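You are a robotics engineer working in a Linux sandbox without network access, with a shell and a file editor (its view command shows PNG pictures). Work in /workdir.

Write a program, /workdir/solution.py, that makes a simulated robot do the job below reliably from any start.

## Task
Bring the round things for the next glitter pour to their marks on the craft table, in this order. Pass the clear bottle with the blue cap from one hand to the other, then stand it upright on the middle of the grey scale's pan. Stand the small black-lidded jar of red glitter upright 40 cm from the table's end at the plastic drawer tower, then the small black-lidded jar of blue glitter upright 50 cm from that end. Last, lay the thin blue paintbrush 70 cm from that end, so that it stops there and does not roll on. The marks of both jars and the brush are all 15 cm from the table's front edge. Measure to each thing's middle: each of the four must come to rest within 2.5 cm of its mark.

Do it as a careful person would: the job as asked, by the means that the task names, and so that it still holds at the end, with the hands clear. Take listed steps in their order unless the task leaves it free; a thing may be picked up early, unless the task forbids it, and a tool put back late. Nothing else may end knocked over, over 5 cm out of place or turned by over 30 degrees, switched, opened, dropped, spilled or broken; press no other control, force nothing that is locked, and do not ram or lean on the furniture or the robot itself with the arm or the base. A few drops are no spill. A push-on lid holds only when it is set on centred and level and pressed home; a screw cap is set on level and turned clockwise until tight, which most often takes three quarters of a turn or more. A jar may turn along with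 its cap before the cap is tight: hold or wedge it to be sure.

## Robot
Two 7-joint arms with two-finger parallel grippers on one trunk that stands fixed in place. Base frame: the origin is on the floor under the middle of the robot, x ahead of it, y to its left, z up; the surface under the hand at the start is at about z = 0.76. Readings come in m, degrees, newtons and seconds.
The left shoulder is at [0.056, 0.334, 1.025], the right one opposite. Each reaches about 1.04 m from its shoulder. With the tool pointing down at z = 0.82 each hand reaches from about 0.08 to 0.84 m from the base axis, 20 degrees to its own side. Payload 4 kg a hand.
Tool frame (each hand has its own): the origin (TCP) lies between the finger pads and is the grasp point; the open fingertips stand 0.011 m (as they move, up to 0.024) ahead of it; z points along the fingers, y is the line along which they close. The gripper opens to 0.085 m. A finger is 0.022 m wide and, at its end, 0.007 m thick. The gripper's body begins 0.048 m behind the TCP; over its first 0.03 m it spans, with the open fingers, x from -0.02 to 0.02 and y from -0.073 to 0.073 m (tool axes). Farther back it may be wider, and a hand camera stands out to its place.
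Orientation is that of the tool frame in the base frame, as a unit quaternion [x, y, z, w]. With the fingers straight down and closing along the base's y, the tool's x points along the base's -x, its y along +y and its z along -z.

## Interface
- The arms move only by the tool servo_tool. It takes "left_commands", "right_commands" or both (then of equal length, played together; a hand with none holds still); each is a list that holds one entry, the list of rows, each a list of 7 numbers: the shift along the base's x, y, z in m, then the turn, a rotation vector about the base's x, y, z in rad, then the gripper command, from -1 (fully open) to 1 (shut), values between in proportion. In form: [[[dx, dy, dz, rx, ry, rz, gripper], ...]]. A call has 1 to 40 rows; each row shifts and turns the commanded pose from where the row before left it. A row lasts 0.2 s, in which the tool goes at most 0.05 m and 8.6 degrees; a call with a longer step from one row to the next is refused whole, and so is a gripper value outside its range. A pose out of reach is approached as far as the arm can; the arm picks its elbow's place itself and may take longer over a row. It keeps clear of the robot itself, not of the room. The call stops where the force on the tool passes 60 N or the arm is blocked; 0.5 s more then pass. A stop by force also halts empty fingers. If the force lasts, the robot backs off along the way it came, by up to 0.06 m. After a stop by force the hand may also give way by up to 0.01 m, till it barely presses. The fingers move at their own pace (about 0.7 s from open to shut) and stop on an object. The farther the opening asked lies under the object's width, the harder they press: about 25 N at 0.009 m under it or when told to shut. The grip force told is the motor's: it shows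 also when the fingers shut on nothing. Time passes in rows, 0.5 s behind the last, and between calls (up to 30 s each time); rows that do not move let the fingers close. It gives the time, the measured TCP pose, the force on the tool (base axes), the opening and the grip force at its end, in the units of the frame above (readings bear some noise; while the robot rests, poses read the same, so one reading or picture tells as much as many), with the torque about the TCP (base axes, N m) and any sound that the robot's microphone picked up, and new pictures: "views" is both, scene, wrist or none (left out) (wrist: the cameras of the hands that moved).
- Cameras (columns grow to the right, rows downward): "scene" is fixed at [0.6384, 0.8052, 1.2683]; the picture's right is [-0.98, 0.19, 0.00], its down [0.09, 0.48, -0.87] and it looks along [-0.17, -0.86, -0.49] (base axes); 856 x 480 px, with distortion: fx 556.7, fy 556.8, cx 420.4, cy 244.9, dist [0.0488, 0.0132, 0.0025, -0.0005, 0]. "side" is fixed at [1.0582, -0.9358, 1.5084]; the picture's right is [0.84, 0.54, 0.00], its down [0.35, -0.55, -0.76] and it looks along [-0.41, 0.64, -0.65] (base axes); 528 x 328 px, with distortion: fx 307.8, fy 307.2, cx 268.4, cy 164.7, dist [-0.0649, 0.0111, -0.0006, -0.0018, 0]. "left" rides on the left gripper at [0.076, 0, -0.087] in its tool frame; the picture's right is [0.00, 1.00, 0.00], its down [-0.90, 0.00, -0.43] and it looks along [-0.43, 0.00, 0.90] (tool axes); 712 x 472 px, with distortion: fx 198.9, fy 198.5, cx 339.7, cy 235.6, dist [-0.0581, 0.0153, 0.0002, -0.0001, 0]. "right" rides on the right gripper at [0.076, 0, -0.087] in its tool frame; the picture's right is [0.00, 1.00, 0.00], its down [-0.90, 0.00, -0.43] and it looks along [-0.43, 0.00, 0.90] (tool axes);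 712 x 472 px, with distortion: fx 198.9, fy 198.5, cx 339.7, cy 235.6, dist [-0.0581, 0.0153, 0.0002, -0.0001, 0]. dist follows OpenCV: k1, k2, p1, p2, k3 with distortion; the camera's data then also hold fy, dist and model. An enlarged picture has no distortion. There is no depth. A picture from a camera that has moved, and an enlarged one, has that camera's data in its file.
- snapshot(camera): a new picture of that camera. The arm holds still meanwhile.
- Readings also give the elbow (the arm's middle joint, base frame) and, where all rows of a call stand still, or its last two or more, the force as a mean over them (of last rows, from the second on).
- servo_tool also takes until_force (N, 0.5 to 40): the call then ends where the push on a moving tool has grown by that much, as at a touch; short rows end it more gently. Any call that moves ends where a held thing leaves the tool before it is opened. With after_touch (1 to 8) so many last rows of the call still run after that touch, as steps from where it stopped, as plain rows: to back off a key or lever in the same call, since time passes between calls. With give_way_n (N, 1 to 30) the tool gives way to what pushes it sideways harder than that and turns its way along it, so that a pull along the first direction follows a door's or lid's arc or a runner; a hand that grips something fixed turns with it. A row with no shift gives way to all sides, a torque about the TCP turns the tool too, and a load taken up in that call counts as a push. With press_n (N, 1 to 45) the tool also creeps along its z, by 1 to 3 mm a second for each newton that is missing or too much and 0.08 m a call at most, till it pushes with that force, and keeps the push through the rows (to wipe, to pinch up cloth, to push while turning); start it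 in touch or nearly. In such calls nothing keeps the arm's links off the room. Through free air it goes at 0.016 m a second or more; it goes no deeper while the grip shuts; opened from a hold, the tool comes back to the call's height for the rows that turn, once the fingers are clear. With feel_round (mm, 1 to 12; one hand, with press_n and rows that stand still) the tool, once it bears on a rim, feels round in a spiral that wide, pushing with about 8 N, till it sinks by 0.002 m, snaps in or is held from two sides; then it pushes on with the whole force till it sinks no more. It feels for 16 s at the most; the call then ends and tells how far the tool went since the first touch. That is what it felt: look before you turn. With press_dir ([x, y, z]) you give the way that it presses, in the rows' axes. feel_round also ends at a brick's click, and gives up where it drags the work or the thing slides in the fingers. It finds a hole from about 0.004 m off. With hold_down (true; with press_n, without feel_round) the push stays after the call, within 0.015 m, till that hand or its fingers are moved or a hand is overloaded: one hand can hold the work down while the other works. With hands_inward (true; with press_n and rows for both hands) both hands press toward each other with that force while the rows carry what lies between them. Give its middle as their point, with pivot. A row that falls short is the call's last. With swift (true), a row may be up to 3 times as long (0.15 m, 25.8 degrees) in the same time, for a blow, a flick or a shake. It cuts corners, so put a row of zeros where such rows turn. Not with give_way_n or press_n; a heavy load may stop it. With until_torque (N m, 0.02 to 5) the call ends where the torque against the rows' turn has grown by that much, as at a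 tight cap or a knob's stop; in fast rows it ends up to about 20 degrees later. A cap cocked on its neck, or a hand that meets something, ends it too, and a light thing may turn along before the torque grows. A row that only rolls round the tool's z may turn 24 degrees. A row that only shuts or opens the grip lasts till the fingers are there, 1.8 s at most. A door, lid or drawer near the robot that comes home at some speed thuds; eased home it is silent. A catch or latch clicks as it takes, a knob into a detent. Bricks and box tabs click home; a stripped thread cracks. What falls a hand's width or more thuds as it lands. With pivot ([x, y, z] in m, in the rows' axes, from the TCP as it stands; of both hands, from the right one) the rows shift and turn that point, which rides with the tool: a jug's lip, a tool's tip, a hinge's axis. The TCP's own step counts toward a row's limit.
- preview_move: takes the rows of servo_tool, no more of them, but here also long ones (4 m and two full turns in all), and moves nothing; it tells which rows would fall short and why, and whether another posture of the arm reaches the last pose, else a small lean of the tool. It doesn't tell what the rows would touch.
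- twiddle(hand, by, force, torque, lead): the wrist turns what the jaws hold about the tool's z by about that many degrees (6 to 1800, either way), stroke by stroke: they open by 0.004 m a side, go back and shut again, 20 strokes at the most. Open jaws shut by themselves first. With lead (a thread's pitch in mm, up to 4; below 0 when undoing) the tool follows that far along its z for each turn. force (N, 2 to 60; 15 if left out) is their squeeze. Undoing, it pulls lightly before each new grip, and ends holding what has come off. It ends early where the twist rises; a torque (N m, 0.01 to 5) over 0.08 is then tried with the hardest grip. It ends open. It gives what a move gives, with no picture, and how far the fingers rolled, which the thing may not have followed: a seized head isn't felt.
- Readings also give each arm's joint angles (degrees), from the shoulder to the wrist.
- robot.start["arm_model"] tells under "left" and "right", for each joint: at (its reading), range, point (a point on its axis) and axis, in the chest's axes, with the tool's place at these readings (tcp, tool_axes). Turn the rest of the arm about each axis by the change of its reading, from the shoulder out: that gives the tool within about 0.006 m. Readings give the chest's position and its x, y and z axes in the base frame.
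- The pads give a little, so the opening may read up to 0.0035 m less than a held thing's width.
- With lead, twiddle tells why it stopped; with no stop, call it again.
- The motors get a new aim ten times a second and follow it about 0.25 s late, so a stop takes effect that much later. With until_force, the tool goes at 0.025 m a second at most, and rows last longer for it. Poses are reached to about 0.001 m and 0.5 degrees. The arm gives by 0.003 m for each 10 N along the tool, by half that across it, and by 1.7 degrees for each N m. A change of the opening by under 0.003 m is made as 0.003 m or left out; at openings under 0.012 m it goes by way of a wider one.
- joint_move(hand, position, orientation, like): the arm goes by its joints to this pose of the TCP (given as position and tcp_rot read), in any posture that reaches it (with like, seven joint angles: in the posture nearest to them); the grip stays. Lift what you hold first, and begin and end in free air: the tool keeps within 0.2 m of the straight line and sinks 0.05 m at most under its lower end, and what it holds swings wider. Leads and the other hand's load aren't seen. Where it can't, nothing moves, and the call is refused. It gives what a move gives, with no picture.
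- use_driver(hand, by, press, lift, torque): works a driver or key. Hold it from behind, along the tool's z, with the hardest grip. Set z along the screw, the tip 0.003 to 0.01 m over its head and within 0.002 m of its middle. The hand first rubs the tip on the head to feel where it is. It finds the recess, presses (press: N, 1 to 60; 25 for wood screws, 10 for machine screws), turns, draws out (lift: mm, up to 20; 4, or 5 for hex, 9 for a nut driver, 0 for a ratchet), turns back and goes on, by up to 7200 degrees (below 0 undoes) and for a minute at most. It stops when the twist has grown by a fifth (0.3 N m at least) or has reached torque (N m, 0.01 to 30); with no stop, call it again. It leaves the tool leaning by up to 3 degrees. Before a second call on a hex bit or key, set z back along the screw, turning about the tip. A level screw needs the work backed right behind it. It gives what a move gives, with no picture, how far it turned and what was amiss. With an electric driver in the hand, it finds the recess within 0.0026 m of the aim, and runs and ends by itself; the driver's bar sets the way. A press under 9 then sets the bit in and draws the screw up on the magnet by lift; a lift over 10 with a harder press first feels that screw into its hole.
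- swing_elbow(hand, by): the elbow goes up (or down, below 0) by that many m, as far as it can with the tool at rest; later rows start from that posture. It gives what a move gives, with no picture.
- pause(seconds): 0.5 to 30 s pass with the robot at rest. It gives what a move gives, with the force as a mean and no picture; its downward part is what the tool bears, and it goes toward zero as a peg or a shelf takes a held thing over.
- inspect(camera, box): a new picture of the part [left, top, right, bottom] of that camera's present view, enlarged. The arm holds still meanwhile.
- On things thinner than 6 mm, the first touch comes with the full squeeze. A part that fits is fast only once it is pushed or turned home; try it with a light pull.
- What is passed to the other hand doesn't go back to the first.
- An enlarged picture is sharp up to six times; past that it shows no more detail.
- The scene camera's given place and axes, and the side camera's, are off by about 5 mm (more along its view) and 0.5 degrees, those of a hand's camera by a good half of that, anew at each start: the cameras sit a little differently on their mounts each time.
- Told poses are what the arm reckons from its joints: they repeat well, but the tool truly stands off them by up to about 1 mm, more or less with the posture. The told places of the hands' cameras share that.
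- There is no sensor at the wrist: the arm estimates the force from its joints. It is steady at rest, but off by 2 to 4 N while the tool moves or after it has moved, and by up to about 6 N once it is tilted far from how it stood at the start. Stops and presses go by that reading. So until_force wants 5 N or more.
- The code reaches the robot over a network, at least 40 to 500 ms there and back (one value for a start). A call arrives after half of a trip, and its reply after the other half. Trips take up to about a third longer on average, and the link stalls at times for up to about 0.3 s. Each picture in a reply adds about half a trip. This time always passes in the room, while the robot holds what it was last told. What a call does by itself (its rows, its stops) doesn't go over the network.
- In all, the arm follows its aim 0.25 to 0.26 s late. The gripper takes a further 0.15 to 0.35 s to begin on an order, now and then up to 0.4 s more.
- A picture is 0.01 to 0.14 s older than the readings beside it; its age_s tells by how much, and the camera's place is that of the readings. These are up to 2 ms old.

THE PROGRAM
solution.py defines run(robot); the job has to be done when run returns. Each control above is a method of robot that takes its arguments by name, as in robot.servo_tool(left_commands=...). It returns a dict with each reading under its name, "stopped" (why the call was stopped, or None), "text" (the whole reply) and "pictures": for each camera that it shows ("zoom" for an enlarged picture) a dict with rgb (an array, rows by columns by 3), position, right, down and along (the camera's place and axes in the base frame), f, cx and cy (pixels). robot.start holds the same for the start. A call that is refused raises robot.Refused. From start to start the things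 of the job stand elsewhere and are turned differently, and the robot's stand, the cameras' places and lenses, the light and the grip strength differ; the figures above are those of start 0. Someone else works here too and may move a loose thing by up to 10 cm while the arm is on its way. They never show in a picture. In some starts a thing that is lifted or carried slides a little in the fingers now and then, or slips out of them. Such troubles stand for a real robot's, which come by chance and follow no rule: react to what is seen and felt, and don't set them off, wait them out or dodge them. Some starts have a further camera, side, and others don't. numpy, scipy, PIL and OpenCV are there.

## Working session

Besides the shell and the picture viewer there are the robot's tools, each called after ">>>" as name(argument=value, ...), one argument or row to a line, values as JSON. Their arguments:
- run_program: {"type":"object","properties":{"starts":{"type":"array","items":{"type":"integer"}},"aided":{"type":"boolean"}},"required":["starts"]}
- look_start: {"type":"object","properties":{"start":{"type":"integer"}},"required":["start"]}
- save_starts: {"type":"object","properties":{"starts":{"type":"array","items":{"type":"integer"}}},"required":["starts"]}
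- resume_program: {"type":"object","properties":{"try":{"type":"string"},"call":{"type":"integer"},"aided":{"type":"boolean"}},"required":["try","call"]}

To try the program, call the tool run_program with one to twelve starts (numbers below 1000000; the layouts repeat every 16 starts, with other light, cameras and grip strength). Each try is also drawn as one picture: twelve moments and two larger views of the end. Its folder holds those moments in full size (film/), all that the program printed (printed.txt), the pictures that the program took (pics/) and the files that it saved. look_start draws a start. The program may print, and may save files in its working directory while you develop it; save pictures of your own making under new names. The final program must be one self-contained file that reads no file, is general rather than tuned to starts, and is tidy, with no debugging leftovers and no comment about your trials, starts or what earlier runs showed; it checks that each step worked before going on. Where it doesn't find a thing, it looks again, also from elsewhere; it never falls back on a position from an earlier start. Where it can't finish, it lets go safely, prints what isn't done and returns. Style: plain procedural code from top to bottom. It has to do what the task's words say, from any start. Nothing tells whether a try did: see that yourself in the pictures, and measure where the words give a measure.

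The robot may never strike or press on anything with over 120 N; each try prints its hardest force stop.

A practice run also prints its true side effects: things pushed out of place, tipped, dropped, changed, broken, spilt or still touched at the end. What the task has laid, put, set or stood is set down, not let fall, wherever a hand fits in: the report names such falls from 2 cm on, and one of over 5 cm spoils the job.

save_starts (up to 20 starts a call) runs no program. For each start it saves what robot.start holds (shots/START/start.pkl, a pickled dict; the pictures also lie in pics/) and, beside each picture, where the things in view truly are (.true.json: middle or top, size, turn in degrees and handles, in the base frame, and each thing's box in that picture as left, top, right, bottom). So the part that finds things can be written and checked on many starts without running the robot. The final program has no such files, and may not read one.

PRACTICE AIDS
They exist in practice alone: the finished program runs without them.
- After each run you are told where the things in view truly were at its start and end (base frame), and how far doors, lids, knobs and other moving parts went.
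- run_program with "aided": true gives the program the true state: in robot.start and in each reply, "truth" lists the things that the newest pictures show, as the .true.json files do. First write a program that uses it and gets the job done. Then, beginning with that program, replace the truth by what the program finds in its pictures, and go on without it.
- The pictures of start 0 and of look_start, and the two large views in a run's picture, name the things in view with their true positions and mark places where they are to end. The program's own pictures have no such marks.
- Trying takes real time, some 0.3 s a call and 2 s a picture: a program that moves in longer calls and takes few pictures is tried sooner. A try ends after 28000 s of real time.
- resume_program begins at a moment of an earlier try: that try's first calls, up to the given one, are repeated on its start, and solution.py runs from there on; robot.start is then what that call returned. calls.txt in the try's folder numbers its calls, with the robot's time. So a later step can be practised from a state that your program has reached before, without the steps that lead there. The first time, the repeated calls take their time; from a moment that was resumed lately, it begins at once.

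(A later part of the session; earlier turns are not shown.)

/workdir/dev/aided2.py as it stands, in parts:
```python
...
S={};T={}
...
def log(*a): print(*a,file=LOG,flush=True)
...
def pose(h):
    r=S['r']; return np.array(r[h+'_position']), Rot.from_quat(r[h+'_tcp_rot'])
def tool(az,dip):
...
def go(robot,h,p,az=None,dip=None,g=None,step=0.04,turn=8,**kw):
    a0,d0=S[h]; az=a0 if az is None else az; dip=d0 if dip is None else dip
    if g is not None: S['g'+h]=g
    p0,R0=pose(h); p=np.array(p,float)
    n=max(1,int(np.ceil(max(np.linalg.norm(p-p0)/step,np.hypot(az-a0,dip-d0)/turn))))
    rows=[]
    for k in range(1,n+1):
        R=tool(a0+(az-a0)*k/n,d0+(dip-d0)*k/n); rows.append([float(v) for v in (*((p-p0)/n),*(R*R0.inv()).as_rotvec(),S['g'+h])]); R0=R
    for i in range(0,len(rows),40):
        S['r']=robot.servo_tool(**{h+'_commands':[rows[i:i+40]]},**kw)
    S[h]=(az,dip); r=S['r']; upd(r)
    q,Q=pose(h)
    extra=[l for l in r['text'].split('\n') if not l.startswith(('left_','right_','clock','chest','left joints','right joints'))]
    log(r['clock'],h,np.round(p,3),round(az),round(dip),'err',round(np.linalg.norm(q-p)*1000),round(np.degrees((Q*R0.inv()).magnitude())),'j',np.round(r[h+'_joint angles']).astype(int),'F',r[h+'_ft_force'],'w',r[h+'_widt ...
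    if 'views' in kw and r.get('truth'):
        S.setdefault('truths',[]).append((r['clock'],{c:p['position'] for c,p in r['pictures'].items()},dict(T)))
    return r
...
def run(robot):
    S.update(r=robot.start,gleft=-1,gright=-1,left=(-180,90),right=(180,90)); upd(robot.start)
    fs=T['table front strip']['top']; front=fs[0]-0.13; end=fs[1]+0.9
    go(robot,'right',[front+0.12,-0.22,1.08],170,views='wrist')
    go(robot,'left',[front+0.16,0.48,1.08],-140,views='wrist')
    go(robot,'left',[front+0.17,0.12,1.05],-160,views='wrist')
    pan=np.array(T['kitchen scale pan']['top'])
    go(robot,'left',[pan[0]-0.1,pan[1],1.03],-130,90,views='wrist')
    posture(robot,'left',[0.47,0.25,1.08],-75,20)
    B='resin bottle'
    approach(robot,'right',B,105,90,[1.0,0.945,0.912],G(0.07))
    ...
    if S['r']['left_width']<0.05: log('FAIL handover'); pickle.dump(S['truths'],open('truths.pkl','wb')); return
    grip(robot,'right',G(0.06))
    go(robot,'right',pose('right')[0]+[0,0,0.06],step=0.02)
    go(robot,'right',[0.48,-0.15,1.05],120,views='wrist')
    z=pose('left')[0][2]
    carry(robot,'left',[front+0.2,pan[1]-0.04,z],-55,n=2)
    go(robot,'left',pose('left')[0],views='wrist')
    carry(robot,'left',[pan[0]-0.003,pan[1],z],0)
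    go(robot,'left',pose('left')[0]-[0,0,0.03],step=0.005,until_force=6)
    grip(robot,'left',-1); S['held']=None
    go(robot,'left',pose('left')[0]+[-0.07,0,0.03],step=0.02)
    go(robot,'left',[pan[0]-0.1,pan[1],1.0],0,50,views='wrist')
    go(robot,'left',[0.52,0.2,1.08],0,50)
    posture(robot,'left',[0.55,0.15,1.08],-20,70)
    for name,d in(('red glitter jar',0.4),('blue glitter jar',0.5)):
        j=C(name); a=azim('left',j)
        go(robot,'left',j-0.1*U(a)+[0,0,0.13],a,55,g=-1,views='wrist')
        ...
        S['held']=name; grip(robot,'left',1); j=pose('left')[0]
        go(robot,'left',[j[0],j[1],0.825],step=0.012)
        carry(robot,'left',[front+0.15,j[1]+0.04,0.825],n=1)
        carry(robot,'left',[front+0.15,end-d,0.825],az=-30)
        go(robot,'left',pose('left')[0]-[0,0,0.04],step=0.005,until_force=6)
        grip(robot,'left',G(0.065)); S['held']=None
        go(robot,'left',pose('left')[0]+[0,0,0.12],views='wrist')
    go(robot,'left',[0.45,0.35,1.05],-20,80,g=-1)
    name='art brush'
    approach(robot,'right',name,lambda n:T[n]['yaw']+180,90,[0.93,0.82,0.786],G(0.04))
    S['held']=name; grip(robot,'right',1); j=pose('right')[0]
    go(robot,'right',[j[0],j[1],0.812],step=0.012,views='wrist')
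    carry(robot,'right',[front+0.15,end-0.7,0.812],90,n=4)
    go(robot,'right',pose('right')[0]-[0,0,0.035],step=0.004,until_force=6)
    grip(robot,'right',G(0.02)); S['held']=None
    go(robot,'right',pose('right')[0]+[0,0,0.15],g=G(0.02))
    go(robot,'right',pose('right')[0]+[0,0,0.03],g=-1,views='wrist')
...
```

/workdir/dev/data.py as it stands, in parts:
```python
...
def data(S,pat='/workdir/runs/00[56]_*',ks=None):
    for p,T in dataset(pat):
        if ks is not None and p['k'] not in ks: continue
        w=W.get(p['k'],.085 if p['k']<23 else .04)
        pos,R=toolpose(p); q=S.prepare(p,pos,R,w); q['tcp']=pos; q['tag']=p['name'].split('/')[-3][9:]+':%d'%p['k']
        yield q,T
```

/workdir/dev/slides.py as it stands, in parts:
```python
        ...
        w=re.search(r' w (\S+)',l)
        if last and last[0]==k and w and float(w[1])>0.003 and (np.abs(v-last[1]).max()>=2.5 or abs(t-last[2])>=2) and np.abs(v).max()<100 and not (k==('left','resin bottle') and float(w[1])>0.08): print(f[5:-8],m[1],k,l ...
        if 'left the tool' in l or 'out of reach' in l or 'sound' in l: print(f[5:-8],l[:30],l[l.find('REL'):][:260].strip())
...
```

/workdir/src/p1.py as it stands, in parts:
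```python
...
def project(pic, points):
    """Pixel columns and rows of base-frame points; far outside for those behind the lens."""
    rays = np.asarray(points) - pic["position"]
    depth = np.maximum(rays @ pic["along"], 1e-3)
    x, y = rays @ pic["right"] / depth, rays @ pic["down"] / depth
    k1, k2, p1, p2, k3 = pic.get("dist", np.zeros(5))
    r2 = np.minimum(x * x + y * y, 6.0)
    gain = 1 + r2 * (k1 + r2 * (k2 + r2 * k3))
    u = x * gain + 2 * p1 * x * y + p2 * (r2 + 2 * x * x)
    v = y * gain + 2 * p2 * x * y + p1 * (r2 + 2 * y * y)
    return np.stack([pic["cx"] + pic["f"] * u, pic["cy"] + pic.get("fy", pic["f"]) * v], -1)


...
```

View /workdir/v/a.png

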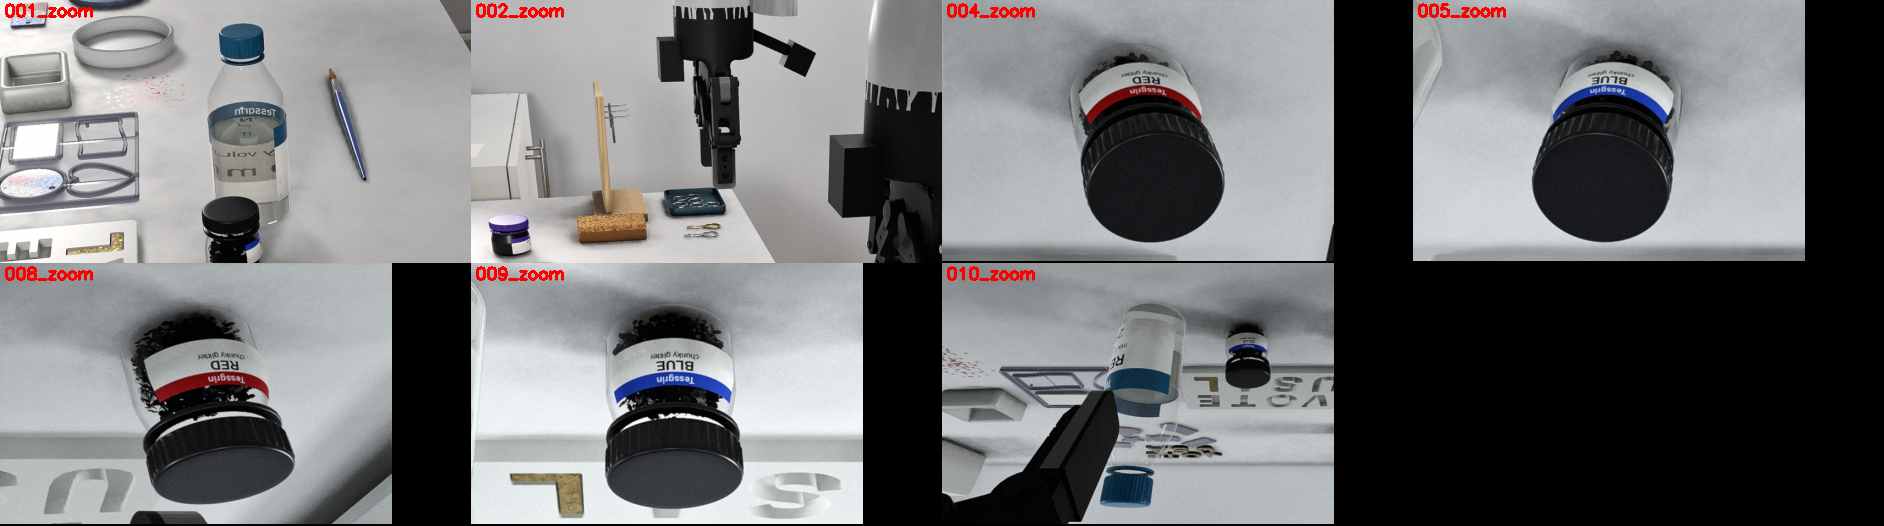

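```bash
cd /workdir && cat > main.py <<'E'
"""Brings the resin bottle, two glitter jars and a paintbrush to their marks on the craft table.

Everything is found with the hand cameras. Lengths are in m and angles in degrees; a heading
is a level direction, counted from the base's x toward its y.
"""
import cv2
import numpy as np
from scipy import ndimage
from scipy.spatial.transform import Rotation

TABLE = 0.76
CRUISE = 1.08
SIDES = {"left": 1, "right": -1}
SHOULDER = np.array([0.056, 0.334])
FULL_OPENING = 0.085

MARK_DEPTH = 0.15
MARK_DISTANCES = {"red jar": 0.40, "blue jar": 0.50, "brush": 0.70}
PLACING_TOLERANCE = 0.012
FINAL_TOLERANCE = 0.02
ATTEMPTS = 6

SCALE_SIZE = np.array([0.22, 0.17])
SCALE_HEIGHT = 0.018
PAN_SHIFT = 0.018
BOTTLE_RADIUS = 0.029
BOTTLE_HEIGHT = 0.151
CAP_RADIUS = 0.016
JAR_RADIUS = 0.02
JAR_HEIGHT = 0.051
BRUSH_RADIUS = 0.0045

# For a grasp from above: the tool's heights over the thing's foot at which it looks (the last is
# that of the grasp), the opening on the way down, the thing's width there and how far it is lifted.
GRASPS = {
    "bottle": {"heights": (0.24, 0.185, 0.152), "opening": 0.07, "width": 0.031, "lift": 0.033},
    "jar": {"heights": (0.13, 0.08, 0.035), "opening": 0.07, "width": 0.039, "lift": 0.025},
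    "brush": {"heights": (0.17, 0.06, 0.026), "opening": 0.04, "width": 0.008, "lift": 0.02},
}


class Setback(Exception):
    """A step has not worked."""


# ---------------------------------------------------------------- geometry

def unit(heading):
    return np.array([np.cos(np.radians(heading)), np.sin(np.radians(heading))])


def heading_of(vector):
    return np.degrees(np.arctan2(vector[1], vector[0]))


def distance(a, b):
    return np.linalg.norm(np.subtract(a, b), axis=-1)


def ramp(values, low, high):
    return np.clip((values - low) / (high - low), 0, 1)


def densest_strip(points, headings, width):
    """The points in the fullest straight strip that lies across one of the headings."""
    best = points[:0]
    for heading in headings if len(points) else []:
        depths = points @ unit(heading)
        ordered = np.sort(depths)
        counts = np.searchsorted(ordered, ordered + width) - np.arange(len(points))
        if counts.max() > len(best):
            low = ordered[counts.argmax()]
            best = points[(depths >= low) & (depths < low + width)]
    return best


def main_direction(points):
    return np.linalg.svd(points - points.mean(0), full_matrices=False)[2][0]


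def on_table(job, depth, from_end):
    """The point that lies so far from the table's front edge and so far from its end at the tower."""
    return job["corner"] + depth * unit(job["inward"]) + from_end * unit(job["inward"] - 90)


def mark_of(job, name):
    return job["pan"] if name == "bottle" else on_table(job, MARK_DEPTH, MARK_DISTANCES[name])


def route(job, start, goal, room):
    """The corners of a short path over the table's bare front that keeps `room` from the other jars."""
    jars = np.reshape(job["jars"], (-1, 2))
    needed = np.minimum(room, np.minimum(distance(jars, start), distance(jars, goal)))

    def cost(via):
        path = np.vstack([np.linspace(start, via, 30), np.linspace(via, goal, 30)])
        shortfall = np.maximum(needed - distance(path[:, None], jars).min(0), 0).sum()
        return distance(start, via) + distance(via, goal) + 30 * shortfall

    from_end = (start - job["corner"]) @ unit(job["inward"] - 90)
    vias = [on_table(job, depth, from_end + shift)
            for depth in np.arange(0.06, 0.21, 0.02) for shift in np.arange(-0.12, 0.13, 0.02)]
    via = min(vias, key=cost)
    return [via, goal] if cost(via) < cost(goal) - 0.01 else [goal]


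# ---------------------------------------------------------------- pictures

def project(pic, points):
    """Pixel columns and rows of base-frame points; far outside the picture for those behind the lens."""
    rays = np.asarray(points) - pic["position"]
    depth = np.maximum(rays @ pic["along"], 1e-3)
    x, y = rays @ pic["right"] / depth, rays @ pic["down"] / depth
    k1, k2, p1, p2, k3 = pic.get("dist", np.zeros(5))
    r2 = np.minimum(x * x + y * y, 6.0)
    gain = 1 + r2 * (k1 + r2 * (k2 + r2 * k3))
    u = x * gain + 2 * p1 * x * y + p2 * (r2 + 2 * x * x)
    v = y * gain + 2 * p2 * x * y + p1 * (r2 + 2 * y * y)
    return np.stack([pic["cx"] + pic["f"] * u, pic["cy"] + pic.get("fy", pic["f"]) * v], -1)


def sample(pic, points):
    """The colours at a grid of points (the table's white is 1), and which of the points are in view."""
    pixels = np.clip(project(pic, points), -9, 9999).astype(np.float32)
    colour = cv2.remap(pic["rgb"].astype(np.float32), pixels, None, cv2.INTER_LINEAR) / pic["white"]
    return colour, cv2.remap(pic["clear"], pixels, None, cv2.INTER_NEAREST) > 0


def top_view(pic, centre, half, z, step, heading=0.0):
    """The picture laid on the level plane at z: colours, what is in view, and each cell's x and y."""
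    along, across = (np.arange(-extent, extent, step) for extent in np.broadcast_to(half, 2))
    grid = centre + along[:, None, None] * unit(heading) + across[None, :, None] * unit(heading + 90)
    return *sample(pic, np.dstack([grid, np.full(grid.shape[:2], z)])), grid


def front_view(pic, xy, half, heights):
    """The colours on the upright plane through xy that faces the camera, one row for each height."""
    across = xy + np.linspace(-half, half, 41)[:, None] * unit(heading_of(xy - pic["position"][:2]) + 90)
    return sample(pic, [[(*point, z) for point in across] for z in heights])[0]


def prepare(pic, position, rotation, opening):
    """Masks the hand's own gripper out of its picture and takes the table's colour as white."""
    pic = dict(pic, clear=np.ones(pic["rgb"].shape[:2], np.uint8), white=np.ones(3, np.float32))
    gap, tip = opening / 2, 0.028 - 0.16 * opening
    finger = [(gap - 0.001, tip), (gap + 0.009, tip), (gap + 0.014, -0.03), (gap - 0.002, -0.03)]
    link = [(gap - 0.002, -0.02), (gap + 0.022, -0.022), (0.07, -0.085), (0.005, -0.085)]
    palm = [(0.0, -0.05), (0.04, -0.05), (0.04, -0.09), (0.0, -0.09)]
    for side in (-1, 1):
        for outline, thickness in ((finger, 0.012), (link, 0.017), (palm, 0.006)):
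            corners = [(x, side * y, z) for x in (-thickness, thickness) for y, z in outline]
            pixels = project(pic, position + rotation.apply(corners)).astype(np.int32)
            cv2.fillConvexPoly(pic["clear"], cv2.convexHull(pixels), 0)
    colour, seen, _ = top_view(pic, position[:2], 0.25, TABLE, 0.005)
    colour = colour[seen] if seen.any() else colour.reshape(-1, 3)
    paleness = colour.min(1)
    low, high = np.percentile(paleness, [55, 90])
    pic["white"] = np.maximum(np.median(colour[(paleness >= low) & (paleness <= high)], 0), 1)
    return pic


def blueness(colour):
    return (colour[..., 2] - colour[..., 0]) / (colour[..., 2] + colour[..., 0] + 0.1)


def blue_hue(colour):
    """0 for pure blue, 1 for cyan, below 0 for purple."""
    return (colour[..., 1] - colour[..., 0]) / np.maximum(colour[..., 2] - colour[..., 0], 0.01)


def cap_likeness(colour):
    hue = blue_hue(colour)
    return ramp(blueness(colour), 0.1, 0.3) * ramp(hue, 0.35, 0.45) * ramp(hue, 1.05, 0.9)


def lid_likeness(colour):
    return ramp(colour.max(-1), 0.65, 0.3)


def find_discs(pic, likeness, radius, z, centre, half):
    """The tops of upright round things at height z, the clearest first.

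    Only the rim that is turned away from the camera counts: the thing's own body shows
    behind the rest of it.
    """
    step, margin = 0.001, 0.003
    colour, seen, grid = top_view(pic, centre, np.add(half, radius + margin), z, step)
    like = cv2.GaussianBlur(likeness(colour).astype(np.float32), (0, 0), 1.5)
    slant = ((grid - pic["position"][:2]) / (pic["position"][2] - z)).astype(np.float32)
    contrast, weight = np.zeros((2, *like.shape), np.float32)
    for way in map(unit, range(0, 360, 12)):
        inner, outer = (tuple(np.rint(-way * (radius + m) / step).astype(int)) for m in (-margin, margin))
        counts = ramp(slant @ way, -0.15, 0.0)
        visible = np.roll(seen, outer, (0, 1))
        contrast += counts * visible * (np.roll(like, inner, (0, 1)) - np.roll(like, outer, (0, 1)))
        weight += counts * np.where(visible, 1, 0.5)
    size = 2 * int((radius - margin) / step) + 1
    disc = cv2.getStructuringElement(cv2.MORPH_ELLIPSE, (size, size)).astype(np.float32)
    score = cv2.filter2D(like * seen, -1, disc / disc.sum()) * contrast / weight
    score[(np.abs(grid - centre) > half).any(-1)] = 0
    found = []
    while score.max() > 0.48:
        found.append(grid.reshape(-1, 2)[score.argmax()])
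        score[distance(grid, found[-1]) < 1.7 * radius] = 0
    return found


def find_lids(pic, centre, half):
    return find_discs(pic, lid_likeness, JAR_RADIUS, TABLE + JAR_HEIGHT, centre, half)


def find_edge(pic, outward):
    """A point on the table's edge that faces about `outward`, and the way it truly faces, or None.

    The edge is where the white top gives way to the wooden floor.
    """
    step = 0.002
    colour, seen, grid = top_view(pic, pic["position"][:2], 0.36, TABLE, step, outward)
    brown = -blueness(colour)
    floor = cv2.morphologyEx((seen & (brown > 0.08)).astype(np.uint8), cv2.MORPH_OPEN, np.ones((13, 13)))
    white = seen & (np.abs(brown) < 0.08) & (colour.min(-1) > 0.55)
    border = (np.diff(floor.astype(int), axis=0, prepend=1) > 0) & np.roll(white, 3, 0) & np.roll(white, 7, 0)
    points = densest_strip(grid[border], outward + np.arange(-15, 15.1, 0.5), 0.006)
    if len(points) * step < 0.12:
        return None
    skew = (heading_of(main_direction(points)) - outward) % 180 - 90
    return points.mean(0) - unit(outward) * step / 2, outward + skew


def find_scale(pic, centre, half):
    """The middle of the scale's pan and the heading from its display to the pan, or None.

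    The scale is the grey rectangle of its size; the display takes up its near end.
    """
    step = 0.002
    long, wide = np.rint(SCALE_SIZE / 2 / step).astype(int)
    outline = np.zeros((2, 2 * long + 1, 2 * wide + 1), np.float32)
    outline[0, [0, -1], 10:-10] = outline[1, 10:-10, [0, -1]] = 1
    outline /= outline.sum()
    best, found = 0.66, None
    for heading in range(-30, 31, 3):
        colour, seen, grid = top_view(pic, centre, half + SCALE_SIZE / 2, TABLE + SCALE_HEIGHT, step, heading)
        light = colour.mean(-1)
        slopes = np.gradient(np.log(np.clip(light, 0.3, 1.1)))
        edges = sum(cv2.filter2D(ramp(np.abs(slope), 0, 0.04) * seen, -1, sides, borderType=cv2.BORDER_CONSTANT)
                    for slope, sides in zip(slopes, outline))
        grey = seen & (np.ptp(colour, axis=-1) < 0.1) & (light > 0.35) & (light < 0.87)
        score = edges * ramp(cv2.blur(grey.astype(np.float32), (2 * wide, 2 * long)), 0.3, 0.6)
        if score.max() > best:
            best, found = score.max(), (grid.reshape(-1, 2)[score.argmax()] + PAN_SHIFT * unit(heading), heading)
    return found


# The three functions below look within `half` of `centre`. They give the thing's middle, the height
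# of its foot and, for the brush, the heading from its bristles to its handle; or None.

def sight_bottle(job, pic, centre, half):
    for cap in find_discs(pic, cap_likeness, CAP_RADIUS, TABLE + SCALE_HEIGHT + BOTTLE_HEIGHT, centre, half):
        offset = cap - job["pan"] + PAN_SHIFT * unit(job["scale heading"])
        axes = [unit(job["scale heading"]), unit(job["scale heading"] + 90)]
        if (np.abs(axes @ offset) < SCALE_SIZE / 2).all():
            return {"xy": cap, "foot": TABLE + SCALE_HEIGHT}
    caps = find_discs(pic, cap_likeness, CAP_RADIUS, TABLE + BOTTLE_HEIGHT, centre, half)
    return {"xy": caps[0], "foot": TABLE} if caps else None


def sight_jar(job, pic, centre, half):
    """Takes the nearest lid that does not belong to one of the other jars."""
    lids = [lid for lid in find_lids(pic, centre, half) if all(distance(lid, jar) > 0.025 for jar in job["jars"])]
    return {"xy": min(lids, key=lambda lid: distance(lid, centre)), "foot": TABLE} if lids else None


def sight_brush(job, pic, centre, half):
    """Takes the thin blue stripe of the handle's length, which is thickest toward the bristles."""
    colour, seen, grid = top_view(pic, centre, np.add(half, 0.12), TABLE + BRUSH_RADIUS, 0.001)
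    paint = seen & (blueness(colour) > 0.09) & (blue_hue(colour) < 0.5)
    labels, _ = ndimage.label(cv2.dilate(paint.astype(np.uint8), np.ones((5, 5))))
    best, found = 500, None
    for label, box in enumerate(ndimage.find_objects(labels), 1):
        patch = grid[box][(labels[box] == label) & paint[box]]
        points = densest_strip(patch, range(180), 0.011) if len(patch) > best else patch
        if len(points) <= max(best, 0.7 * len(patch)):
            continue
        middle, way = points.mean(0), main_direction(points)
        along = (points - middle) @ way
        if 0.135 < np.ptp(along) < 0.19:
            way = way * np.sign(along.max() + along.min())
            best, found = len(points), {"xy": middle - 0.016 * way, "foot": TABLE, "heading": heading_of(way)}
    return found


SIGHTS = {"bottle": sight_bottle, "jar": sight_jar, "brush": sight_brush}


def label_colour(job, hand, pic, xy):
    """The colour of the band on a jar's label in an enlarged picture: "red", "blue" or None."""
    rim = [(*xy + 0.035 * unit(heading), z) for heading in range(0, 360, 45) for z in (TABLE, TABLE + JAR_HEIGHT)]
    pixels = np.clip(project(pic, rim), 0, pic["clear"].shape[::-1])
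    box = [int(value) for value in (*pixels.min(0), *pixels.max(0))]
    zoom = job["robot"].inspect(camera=hand, box=box)["pictures"]["zoom"]
    zoom = dict(zoom, white=pic["white"], clear=np.ones(zoom["rgb"].shape[:2], np.uint8))
    face = xy - JAR_RADIUS * unit(heading_of(xy - pic["position"][:2]))
    colour = front_view(zoom, face, JAR_RADIUS, TABLE + np.arange(0.01, 0.06, 0.001))
    red = np.mean(colour[..., 0] > 1.7 * colour[..., 1:].max(-1) + 0.1)
    blue = np.mean((blueness(colour) > 0.3) & (np.abs(blue_hue(colour) - 0.2) < 0.2))
    if max(red, blue) < 0.012 + 2 * min(red, blue):
        return None
    return "red" if red > blue else "blue"


# ---------------------------------------------------------------- arms

def tool_rotation(heading, dip):
    """The fingers point along the heading, `dip` below level, and the camera rides on their upper side."""
    level, down = unit(dip)
    ahead, across = [*level * unit(heading), -down], [*unit(heading - 90), 0]
    return Rotation.from_matrix(np.column_stack([np.cross(across, ahead), across, ahead]))


def position_of(job, hand):
    return np.array(job["now"][hand + "_position"])


def rotation_of(job, hand):
    return Rotation.from_quat(job["now"][hand + "_tcp_rot"])


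def aim_of(job, hand):
    """The tool's heading, within the range through which this wrist can roll, and its dip."""
    _, across, ahead = rotation_of(job, hand).as_matrix().T
    lowest = -180 - 45 * SIDES[hand]
    heading = (heading_of(across) + 90 - lowest) % 360 + lowest
    return np.array([heading, heading_of([ahead[:2] @ unit(heading), -ahead[2]])])


def reach_to(hand, xy):
    return xy - SHOULDER * [1, SIDES[hand]]


def look(job, hand):
    pic = job["robot"].snapshot(camera=hand)["pictures"][hand]
    return prepare(pic, position_of(job, hand), rotation_of(job, hand), job["now"][hand + "_width"])


def play(job, hand, rows, **options):
    """Plays rows on one hand, and checks that both hands still have what they held."""
    rows = [[*map(float, row), job["grip"][hand]] for row in rows]
    for first in range(0, len(rows), 40):
        job["now"] = job["robot"].servo_tool(**{hand + "_commands": [rows[first:first + 40]]}, **options)
        for holder, load in list(job["loads"].items()):
            if job["now"][holder + "_width"] < load["width"] - 0.005:
                del job["loads"][holder]
                raise Setback(f"it has slipped from the {holder} hand")
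        if job["now"]["stopped"]:
            break


def set_opening(job, hand, opening):
    job["grip"][hand] = float(1 - 2 * min(opening / FULL_OPENING, 1))
    play(job, hand, [np.zeros(6)])


def move(job, hand, xy=None, z=None, aim=None, step=0.04, touch=None):
    """Moves the tool in a straight line; what is left out stays as it is.

    With `touch`, that force may end the move early; it then tells whether the tool got there.
    """
    start, rotation, old = position_of(job, hand), rotation_of(job, hand), aim_of(job, hand)
    goal = np.array([*(start[:2] if xy is None else xy), start[2] if z is None else z])
    new = old if aim is None else np.array(aim)
    lean = (rotation * tool_rotation(*old).inv()).as_rotvec()
    turn = distance(old, new) + np.degrees(np.linalg.norm(lean))
    count = int(max(distance(start, goal) / step, turn / 8)) + 1
    rows = []
    for share in np.arange(1, count + 1) / count:
        turned = Rotation.from_rotvec(lean * (1 - share)) * tool_rotation(*old + share * (new - old))
        rows.append([*(goal - start) / count, *(turned * rotation.inv()).as_rotvec()])
        rotation = turned
    play(job, hand, rows, **({"until_force": touch} if touch else {}))
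    arrived = (not job["now"]["stopped"] and distance(position_of(job, hand), goal) < 0.008
               and np.degrees((rotation_of(job, hand) * rotation.inv()).magnitude()) < 5)
    if not (arrived or touch):
        raise Setback(f"the {hand} hand has not got to {goal.round(2)}")
    return arrived


def rise(job, hand, z):
    if position_of(job, hand)[2] < z - 0.01:
        move(job, hand, z=z)


def lookout_aim(hand, xy):
    """Fingers down, with the camera on the robot's side of them, where it looks out over the table."""
    return np.clip(heading_of(reach_to(hand, xy)) - 160 * SIDES[hand], -180, 180), 90


def park(job, hand, sideways=False):
    """Takes the hand up and to its own side, in the arm's posture for work from above or from the side."""
    xy = np.array([0.47, 0.36 * SIDES[hand]])
    aim = (-75, 20) if sideways else lookout_aim(hand, xy)
    like = [-40, 55, -28, 125, 65, -45, 10] if sideways else [-20, 40, -30, 90, 20, 70, 145]
    rise(job, hand, CRUISE)
    if np.abs(np.subtract(job["now"][hand + "_joint angles"], like)[:6]).max() < 60:
        return move(job, hand, xy, CRUISE, aim)
    move(job, hand, xy, CRUISE)
    job["now"] = job["robot"].joint_move(hand=hand, position=[*xy.tolist(), CRUISE], like=like,
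                                         orientation=tool_rotation(*aim).as_quat().tolist())
    return move(job, hand, xy, CRUISE, aim)


def look_from(job, hand, xy):
    rise(job, hand, CRUISE - 0.08)
    move(job, hand, xy, CRUISE, lookout_aim(hand, xy))
    return look(job, hand)


def lookouts(job, hand, name):
    """Places to search from: before the spot where the thing was last, then along the table's front."""
    sweep = (0.1, 0.3, -0.1) if hand == "left" else (-0.2, 0.0, -0.4)
    places = [on_table(job, depth, job["corner"][1] - y) for depth in (0.11, 0.22) for y in sweep]
    if name in job["last seen"]:
        places.insert(0, job["last seen"][name] - [0.1, 0])
    return [np.clip(place, [0.38, -0.45], [0.62, 0.45]) for place in places]


def work_area(job):
    """The middle and the half sizes of the part of the table that the hands can work on."""
    return on_table(job, 0.25, job["corner"][1]), (0.27, 0.55)


# ---------------------------------------------------------------- handling

def grasp_aim(job, hand, thing):
    """Along the brush; for a round thing, along the arm, or turned so that the fingers miss the other jars."""
    if "heading" in thing:
        return thing["heading"] % 180, 90
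    reach = reach_to(hand, thing["xy"])

    def cost(turn):
        fingers = [thing["xy"] + 0.045 * unit(heading_of(reach) + turn + side) for side in (-90, 90)]
        crowding = sum(max(0.05 - distance(finger, jar), 0) for finger in fingers for jar in job["jars"])
        return abs(turn) + 5000 * crowding * (thing["kind"] == "jar")

    turn = min(range(-75, 76, 15), key=cost)
    return heading_of(reach) + turn, np.interp(np.linalg.norm(reach), [0.6, 0.85], [78, 55])


def sight(job, hand, name, centre, half):
    kind = name.split()[-1]
    thing = SIGHTS[kind](job, look(job, hand), centre, half)
    if thing is None:
        raise Setback("it is not to be seen under the hand")
    job["last seen"][name] = thing["xy"]
    return dict(thing, kind=kind)


def search(job, hand, name):
    """Finds the bottle or the brush, and notes the jars that are in view from there."""
    for place in lookouts(job, hand, name):
        pic = look_from(job, hand, place)
        job["jars"] += find_lids(pic, *work_area(job))
        thing = SIGHTS[name](job, pic, *work_area(job))
        if thing:
            return dict(thing, kind=name)
    raise Setback("it is nowhere to be seen")


def search_jar(job, name):
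    """Finds a jar by the colour of its label, and notes where the other jars stand."""
    for place in lookouts(job, "left", name):
        pic = look_from(job, "left", place)
        lids = sorted(find_lids(pic, *work_area(job)), key=lambda lid: distance(lid, place))
        for lid in lids:
            if label_colour(job, "left", pic, lid) == name.split()[0]:
                job["jars"] = [other for other in lids if other is not lid]
                return {"xy": lid, "foot": TABLE, "kind": "jar"}
    raise Setback("it is nowhere to be seen")


def grip(job, hand, width, rest):
    """Shuts the hand on a thing of that width, whose foot is on the table with the tool at height `rest`."""
    set_opening(job, hand, 0)
    found = job["now"][hand + "_width"]
    if abs(found - width) > 0.005:
        raise Setback(f"the {hand} hand has shut to {found * 1000:.0f} mm instead of {width * 1000:.0f} mm")
    job["loads"][hand] = {"width": found, "rest": rest}


def pick_up(job, hand, name, thing):
    """Comes down on a thing in stages, with a look at each, and lifts it just clear of what it stands on."""
    grasp = GRASPS[thing["kind"]]
    heights = grasp["heights"]
    set_opening(job, hand, grasp["opening"])
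    move(job, hand, thing["xy"], max(thing["foot"] + heights[0], 0.99), grasp_aim(job, hand, thing))
    stage = 0
    for _ in range(12):
        last = stage == len(heights) - 1
        aimed_at, z = thing["xy"], thing["foot"] + heights[stage]
        if not move(job, hand, aimed_at, z, grasp_aim(job, hand, thing), 0.025, touch=10 if last else None):
            raise Setback("the fingers have met something on their way down")
        thing = sight(job, hand, name, aimed_at, 0.13)
        shift = distance(thing["xy"], aimed_at)
        if last and shift < 0.006:
            grip(job, hand, grasp["width"], TABLE + heights[-1])
            move(job, hand, z=z + grasp["lift"], step=0.012)
            return
        if stage > 0 and shift > 0.006:
            stage = 0
            rise(job, hand, thing["foot"] + heights[0])
        elif shift < 0.02:
            stage += 1
    raise Setback("it does not keep still")


def carry(job, hand, name, goal, heading):
    """Carries the load level and upright to the goal, turning it to that heading."""
    try:
        move(job, hand, goal, aim=(heading, aim_of(job, hand)[1]), step=0.025)
    finally:
        job["last seen"][name] = position_of(job, hand)[:2]


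def carry_round_jars(job, hand, name, goal, heading, room):
    for corner in route(job, position_of(job, hand)[:2], goal, room):
        carry(job, hand, name, corner, heading)


def set_down(job, hand, support=0.0):
    """Lowers the load till it stands on something, which is expected `support` above the table."""
    rest = job["loads"][hand]["rest"]
    for force in (6, 10):
        move(job, hand, z=rest - 0.015, step=0.005, touch=force)
        if position_of(job, hand)[2] < rest + support + 0.004:
            break


def release(job, hand):
    """Opens the fingers and draws them off what lies between them."""
    job["loads"].pop(hand, None)
    set_opening(job, hand, job["now"][hand + "_width"] + 0.03)
    position, (heading, dip) = position_of(job, hand), aim_of(job, hand)
    if dip < 35:
        set_opening(job, hand, FULL_OPENING)
        move(job, hand, position[:2] - 0.07 * unit(heading), position[2] + 0.03, step=0.02)
    else:
        move(job, hand, z=position[2] + 0.06, step=0.02)


def confirm(job, name, thing):
    error = distance(thing["xy"], mark_of(job, name))
    if error > job["tolerance"]:
        raise Setback(f"it has come to rest {error * 1000:.0f} mm from its mark")
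    print(f"The {name} is {error * 1000:.0f} mm from its mark.")


def let_go(job):
    """Puts down whatever the hands hold and takes them up, clear of everything."""
    for hand in ("right", "left"):
        try:
            if hand in job["loads"]:
                set_down(job, hand)
        except (Setback, job["robot"].Refused) as setback:
            print(f"While putting it down, {setback}.")
        try:
            if position_of(job, hand)[2] < CRUISE - 0.06:
                release(job, hand)
                rise(job, hand, CRUISE)
        except (Setback, job["robot"].Refused) as setback:
            print(f"While drawing back, {setback}.")


# ---------------------------------------------------------------- steps

def measure_table(job):
    """Finds the table's front corner at the tower, which stands at its left end.

    The corner is seen with the hand turned both ways, which cancels the error of the camera's mount.
    """
    for place in ([0.47, 0.55], [0.47, 0.45], [0.42, 0.65], [0.55, 0.5], [0.45, 0.3]):
        corners, headings = [], []
        for turn in (0, 180):
            move(job, "left", place, CRUISE, np.add(lookout_aim("left", place), [turn, 0]))
            pic = look(job, "left")
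            front, end = find_edge(pic, 180), find_edge(pic, 90)
            if front and end:
                along = unit(front[1] + 90)
                corners.append(front[0] + along * ((end[0] - front[0]) @ along))
                headings.append(front[1] - 180)
        if len(corners) == 2 and distance(*corners) < 0.03:
            job["corner"], job["inward"] = np.mean(corners, 0), np.mean(headings)
            return
    raise Setback("its corner is not to be seen")


def note_scale(job, pic, centre, half):
    found = find_scale(pic, centre, half)
    if found:
        job["pan"], job["scale heading"] = found
    return bool(found)


def survey(job, name):
    """Measures the table, then finds the scale and measures it from above."""
    for hand in SIDES:
        park(job, hand)
    measure_table(job)
    for place in lookouts(job, "left", name):
        pic = look_from(job, "left", place)
        job["jars"] += find_lids(pic, *work_area(job))
        if note_scale(job, pic, on_table(job, 0.35, job["corner"][1] - place[1] - 0.1), 0.22):
            above = np.minimum(job["pan"] - [0.1, 0], [0.68, 1])
            move(job, "left", above, CRUISE - 0.04, (-130, 90))
            if note_scale(job, look(job, "left"), job["pan"], 0.06):
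                return
    raise Setback("the scale is nowhere to be seen")


def hand_over(job):
    """The right hand holds the bottle by its cap; the left takes it round its body."""
    heading, dip, height = -75, 20, 0.055
    cap = position_of(job, "right")
    xy, z = cap[:2] - 0.003 * unit(heading), cap[2] - GRASPS["bottle"]["heights"][-1] + height
    set_opening(job, "left", FULL_OPENING)
    move(job, "left", xy - 0.14 * unit(heading), z + 0.08, (heading, dip))
    move(job, "left", xy - 0.09 * unit(heading), z)
    move(job, "left", xy, z, step=0.02)
    grip(job, "left", 2 * BOTTLE_RADIUS - 0.001, TABLE + height)
    job["passed"] = True
    release(job, "right")
    move(job, "right", cap[:2] - [0, 0.15], CRUISE - 0.03)


def keep_bottle_up(job):
    """Sees by its cap how the bottle sits in the side grip, and holds its foot clear of the scale's height."""
    position = position_of(job, "left")
    heights = position[2] + np.arange(0.125, 0.035, -0.001)
    likeness = cap_likeness(front_view(look(job, "left"), position[:2], 0.008, heights)).mean(1)
    cap = ndimage.binary_opening(likeness > 0.5, np.ones(8))
    if not cap.any():
        raise Setback("it no longer stands upright in the left hand")
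    foot = heights[cap.argmax()] - BOTTLE_HEIGHT
    job["loads"]["left"]["rest"] = position[2] - foot + TABLE
    if foot < TABLE + GRASPS["bottle"]["lift"] - 0.004:
        move(job, "left", z=job["loads"]["left"]["rest"] + GRASPS["bottle"]["lift"], step=0.012)


def bring_bottle(job, name):
    """Passes the bottle from right to left and stands it on the scale; once passed, only the left hand takes it."""
    room = BOTTLE_RADIUS + JAR_RADIUS + 0.025
    sideways = not job["passed"]
    park(job, "left", sideways)
    if sideways:
        pick_up(job, "right", name, search(job, "right", name))
        carry_round_jars(job, "right", name, on_table(job, 0.13, 0.66), 105, room)
        hand_over(job)
    else:
        thing = search(job, "left", name)
        pick_up(job, "left", name, thing)

    scale = find_scale(look_from(job, "right", on_table(job, 0.14, job["corner"][1] + 0.15)), job["pan"], 0.13)
    if scale and distance(scale[0], job["pan"]) > 0.03:
        job["pan"], job["scale heading"] = scale
    before = job["pan"] - 0.2 * unit(job["scale heading"])
    if sideways or thing["foot"] == TABLE:
        carry_round_jars(job, "left", name, before, -55 if sideways else -10, room)
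        for share in (0.3, 0.6):
            if sideways:
                keep_bottle_up(job)
            carry(job, "left", name, before + share * (job["pan"] - before), -55 * (1 - share) * sideways)
    carry(job, "left", name, job["pan"] - 0.003 * unit(0) * sideways, 0)
    set_down(job, "left", SCALE_HEIGHT)
    release(job, "left")

    move(job, "left", job["pan"] - [0.1, 0], 1.0, (0, 50))
    if not note_scale(job, look(job, "left"), job["pan"], 0.06):
        raise Setback("the scale is not to be seen under it")
    confirm(job, name, sight(job, "left", name, job["pan"], 0.13))


def bring_jar(job, name):
    park(job, "right")
    park(job, "left")
    pick_up(job, "left", name, search_jar(job, name))
    mark = mark_of(job, name)
    carry_round_jars(job, "left", name, mark, -30, 2 * JAR_RADIUS + 0.04)
    set_down(job, "left")
    release(job, "left")
    rise(job, "left", TABLE + GRASPS["jar"]["heights"][0])
    confirm(job, name, sight(job, "left", name, mark, 0.13))


def bring_brush(job, name):
    """Lays the brush along the table, where it has room beside the jars, and sees that it has stopped."""
    park(job, "left")
    park(job, "right")
    pick_up(job, "right", name, search(job, "right", name))
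    mark = mark_of(job, name)
    carry(job, "right", name, mark, job["inward"] + 90)
    set_down(job, "right")
    release(job, "right")
    rise(job, "right", TABLE + GRASPS["brush"]["heights"][0])
    job["now"] = job["robot"].pause(seconds=2)
    confirm(job, name, sight(job, "right", name, mark, 0.13))


def check_marks(job, names):
    """Looks at the marks once more and tells which things are not at theirs."""
    park(job, "right")
    park(job, "left")
    job["jars"] = []
    for place in (on_table(job, 0.17, 0.52), on_table(job, 0.25, 0.45), on_table(job, 0.15, 0.65)):
        pic = look_from(job, "left", place)
        things = [SIGHTS[name.split()[-1]](job, pic, mark_of(job, name), 0.05) for name in names]
        names = [name for name, thing in zip(names, things)
                 if not thing or distance(thing["xy"], mark_of(job, name)) > FINAL_TOLERANCE]
        if not names:
            break
    park(job, "left")
    return names


def attempt(job, step, name):
    """Runs a step, beginning it again after a setback; tells whether it has worked."""
    for number in range(ATTEMPTS):
        job["tolerance"] = PLACING_TOLERANCE if number < ATTEMPTS // 2 else FINAL_TOLERANCE
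        try:
            step(job, name)
            return True
        except (Setback, job["robot"].Refused) as setback:
            print(f"Setback with the {name}: {setback}.")
            let_go(job)
    return False


def run(robot):
    job = {"robot": robot, "now": robot.start, "grip": {"left": -1.0, "right": -1.0},
           "loads": {}, "jars": [], "last seen": {}, "passed": False}
    steps = {"bottle": bring_bottle, "red jar": bring_jar, "blue jar": bring_jar, "brush": bring_brush}
    waiting = list(steps)
    if attempt(job, survey, "table"):
        for _ in range(3):
            while waiting and attempt(job, steps[waiting[0]], waiting[0]):
                waiting.pop(0)
            if waiting:
                break
            waiting = check_marks(job, list(steps))
            if not waiting:
                print("All four things are at their marks.")
                return
    print("Not done: " + ", ".join(waiting) + ".")
E
cat > t2.py <<'E'
from dev.data import *
import main as S, time
for p,T in data(S,ks=[0,1,3,6,9,11,12,14,23,24,25]):
    k=p['k']; fs=T['table front strip']['top']; fr=fs[0]-.13; en=fs[1]+.9
    job={'pan':np.array([fr+.403,en-.43]),'scale heading':0,'jars':[]}
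    o=''
    if k in(0,1):
        a=S.find_edge(p,180); b=S.find_edge(p,90); o=str(a and (round((a[0][0]-fr)*1000),round(a[1],1)))+str(b and (round((b[0][1]-en)*1000),round(b[1],1)))
    if k in(0,3,12,14):
        f=S.find_scale(p,job['pan'],.1); g=S.find_scale(p,job['pan']+[-.05,-.4],.15)
        o+=' scale %s false %s'%(f and (np.round((f[0]-job['pan'])*1000),f[1]),g)
    if k in(0,6,12):
        c=np.array(T['resin bottle']['centre'][:2]); f=S.sight_bottle(job,p,c,.13); o+=' cap %s'%str(f and (np.round((f['xy']-c)*1000),f['foot']))
    if k in(0,23,24,25):
        c=np.array(T['art brush']['centre'][:2]); t=time.time(); f=S.sight_brush(job,p,*((c,.13) if k else (np.array([fr+.25,0]),(.27,.55)))); o+=' brush %s %.2fs'%(f and (np.round((f['xy']-c)*1000),round(f['heading']-T['art brush']['yaw']-180)),time.time()-t)
    if k in(11,):
        hs=p['tcp'][2]+np.arange(.125,.035,-.001); l=S.cap_likeness(S.front_view(p,p['tcp'][:2],.008,hs)).mean(1); cap=S.ndimage.binary_opening(l>.5,np.ones(8))
        o=' held top %.4f true %.4f n %d'%(hs[cap.argmax()],T['resin bottle']['foot_top_z'][0]+.151,cap.sum())
    if o: print(p['tag'],o.replace('array','').replace('np.float64',''))
E
python3 t2.py
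```

```text
3:0 (1, (180.0))None scale (([4., 5.]), 0) false None cap (([1., 3.]), 0.76) brush (([ 1., -6.]), 0) 0.39s
3:1 (1, (179.9))None
3:3  scale (([-4., -5.]), 0) false None
3:6  cap (([1., 3.]), 0.76)
3:11  held top 0.9401 true 0.9430 n 19
3:12  scale (([-4., -3.]), 0) false None cap (([-2., -3.]), 0.778)
3:14  scale (([-6., -9.]), 0) false None
3:23  brush (([3., 1.]), 0) 0.05s
3:24  brush (([2., 2.]), 0) 0.07s
3:25  brush (([2., 2.]), 0) 0.05s
10:0 (-1, (179.8))None scale (([-12., -17.]), 0) false None cap (([-8., -7.]), 0.76) brush (([-2., -4.]), 0) 0.29s
10:1 (4, (180.0))(-4, (90.5))
10:3  scale (([-4., -5.]), 0) false None
10:6  cap (([-3.,  5.]), 0.76)
10:11  held top 0.9420 true 0.9440 n 23
10:12  scale (([-2., -1.]), 0) false None cap (([-3.,  2.]), 0.778)
10:14  scale (([-4., -5.]), 0) false None
10:23  brush (([-3.,  3.]), 0) 0.07s
10:24  brush (([-2.,  3.]), 0) 0.06s
10:25  brush (([-2.,  3.]), 0) 0.10s
11:0 (0, (179.7))None scale (([ 2., -5.]), 0) false None cap (([-1., -4.]), 0.76) brush (([  1., -12.]), 0) 0.38s
11:1 (0, (180.0))(-1, (90.5))
11:3  scale (([-2., -5.]), 0) false None
11:6  cap (([-3., -2.]), 0.76)
11:11  held top 0.9441 true 0.9420 n 21
11:12  scale (([0., 3.]), 0) false None cap (([0., 2.]), 0.778)
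11:14  scale (([2., 1.]), 0) false None
11:23  brush (([-4., -3.]), 0) 0.05s
11:24  brush (([-3., -3.]), 0) 0.05s
11:25  brush (([-4., -2.]), -1) 0.05s
13:0 (-1, (179.8))None scale (([4., 1.]), 0) false None cap (([ 3., -3.]), 0.76) brush (([ 1., -4.]), 0) 0.32s
13:1 (-2, (180.0))(-2, (90.9))
13:3  scale (([ 0., -3.]), 0) false None
13:6  cap (([ 1., -2.]), 0.76)
13:11  held top 0.9440 true 0.9420 n 22
13:12  scale (([ 2., -1.]), 0) false None cap (([ 1., -1.]), 0.778)
13:14  scale (([4., 3.]), 0) false None
13:23  brush (([-0.,  1.]), 0) 0.06s
13:24  brush (([-0., -0.]), 0) 0.05s
13:25  brush (([ 0., -1.]), 0) 0.04s
15:0 (2, (180.2))None scale (([0., 1.]), 0) false None cap (([ 2., -2.]), 0.76) brush (([ 3., -4.]), 1) 0.36s
15:1 (-2, (180.0))None
15:3  scale (([-6., -3.]), 0) false None
15:6  cap (([ 1., -1.]), 0.76)
15:11  held top 0.9438 true 0.9420 n 21
15:12  scale (([-2.,  1.]), 0) false None cap (([0., 0.]), 0.778)
15:14  scale (([ 2., -1.]), 0) false None
15:23  brush (([ 1., -0.]), 0) 0.06s
15:24  brush (([ 1., -1.]), 0) 0.05s
15:25  brush (([ 1., -1.]), 0) 0.05s
7:0 (-6, (179.8))None scale (([-6., -3.]), 0) false None cap (([-4., -1.]), 0.76) brush (([-5., -4.]), 0) 0.36s
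7:1 (6, (180.0))(2, (91.0))
7:3  scale (([6., 1.]), 0) false None
7:6  cap (([1., 1.]), 0.76)
7:11  held top 0.9386 true 0.9430 n 23
7:12  scale (([-6.,  3.]), 0) false None cap (([-5.,  2.]), 0.778)
7:14  scale None false None
7:23  brush (([1., 4.]), 0) 0.05s
7:24  brush (([1., 2.]), 0) 0.05s
7:25  brush (([1., 2.]), 0) 0.06s
8:0 (-5, (179.7))None scale (([-12., -15.]), 0) false None cap (([-3., -7.]), 0.76) brush (([-5., -6.]), 0) 0.34s
8:1 (-3, (179.6))(1, (90.2))
8:3  scale (([ 0., -3.]), 0) false None
8:6  cap (([-4.,  4.]), 0.76)
8:11  held top 0.9445 true 0.9430 n 24
8:12  scale (([-4., -1.]), 0) false None cap (([-2., -1.]), 0.778)
8:14  scale None false None
8:23  brush (([-4.,  5.]), 0) 0.05s
8:24  brush (([-3., -7.]), 0) 0.05s
8:25  brush (([-4.,  3.]), -1) 0.05s
9:0 (3, (180.2))None scale (([-2., -5.]), 0) false None cap (([ 2., -2.]), 0.76) brush (([ 1., -1.]), 0) 0.32s
9:1 (0, (180.0))(2, (90.3))
9:3  scale (([-6.,  1.]), 0) false None
9:6  cap (([-2.,  3.]), 0.76)
9:11  held top 0.9376 true 0.9420 n 21
9:12  scale (([-6., -5.]), 0) false None cap (([-5., -2.]), 0.778)
9:14  scale (([-8., -7.]), 0) false None
9:23  brush (([-1., -0.]), 0) 0.06s
9:24  brush (([-8.,  9.]), -1) 0.05s
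9:25  brush (([-1., -1.]), 0) 0.05s
```

```bash
cd /workdir && wc -l main.py && cat > dev/instr.py <<'E'


# ---- development instrumentation (not part of the final program)
_LOG = open('log.txt', 'w')
def _log(*a): print(*a, file=_LOG, flush=True)
def _short(v):
    if isinstance(v, dict): return '' if 'robot' in v else '<pic>' if 'rgb' in v else '{' + ','.join(f'{k}:{_short(x)}' for k, x in v.items()) + '}'
    if isinstance(v, np.ndarray): return str(np.round(v, 4).tolist()) if v.size < 9 else '<arr>'
    if isinstance(v, (list, tuple)): return '(' + ','.join(_short(x) for x in v) + ')'
    if isinstance(v, (float, np.floating)): return '%.3f' % v
    return str(v)
def _wrap(name):
    f = globals()[name]
    def g(*a, **k):
        try:
            r = f(*a, **k)
        except Exception as e:
            _log(name, _short(a), 'RAISED', repr(e)[:300]); raise
        if name in ('move', 'set_opening', 'park'):
            n, h = a[0]['now'], a[1]
            _log(n['clock'], name, h, np.round(n[h + '_position'], 3), np.round(aim_of(a[0], h)), 'j', np.round(n[h + '_joint angles']).astype(int), 'w', n[h + '_width'], 'F', n[h + '_ft_force'], (n['stopped'] or '')[:110])
        elif name == 'measure_table':
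            _log('corner', a[0]['corner'], a[0]['inward'])
        elif name == 'keep_bottle_up':
            _log('  rest', a[0]['loads'])
        else:
            _log('  ', name, _short(a), '->', _short(r))
        return r
    globals()[name] = g
for _n in ('move', 'set_opening', 'park', 'find_edge', 'find_scale', 'sight', 'search', 'search_jar', 'label_colour', 'route', 'measure_table', 'keep_bottle_up', 'check_marks'):
    _wrap(_n)
E
cat > build.sh <<'E'
#!/bin/sh
cd /workdir; if [ "$1" = clean ]; then cp main.py solution.py; else cat main.py dev/instr.py "$@" > solution.py; fi; python3 -m py_compile solution.py && echo built
E
chmod +x build.sh && ./build.sh
```

```text
750 main.py
built
```

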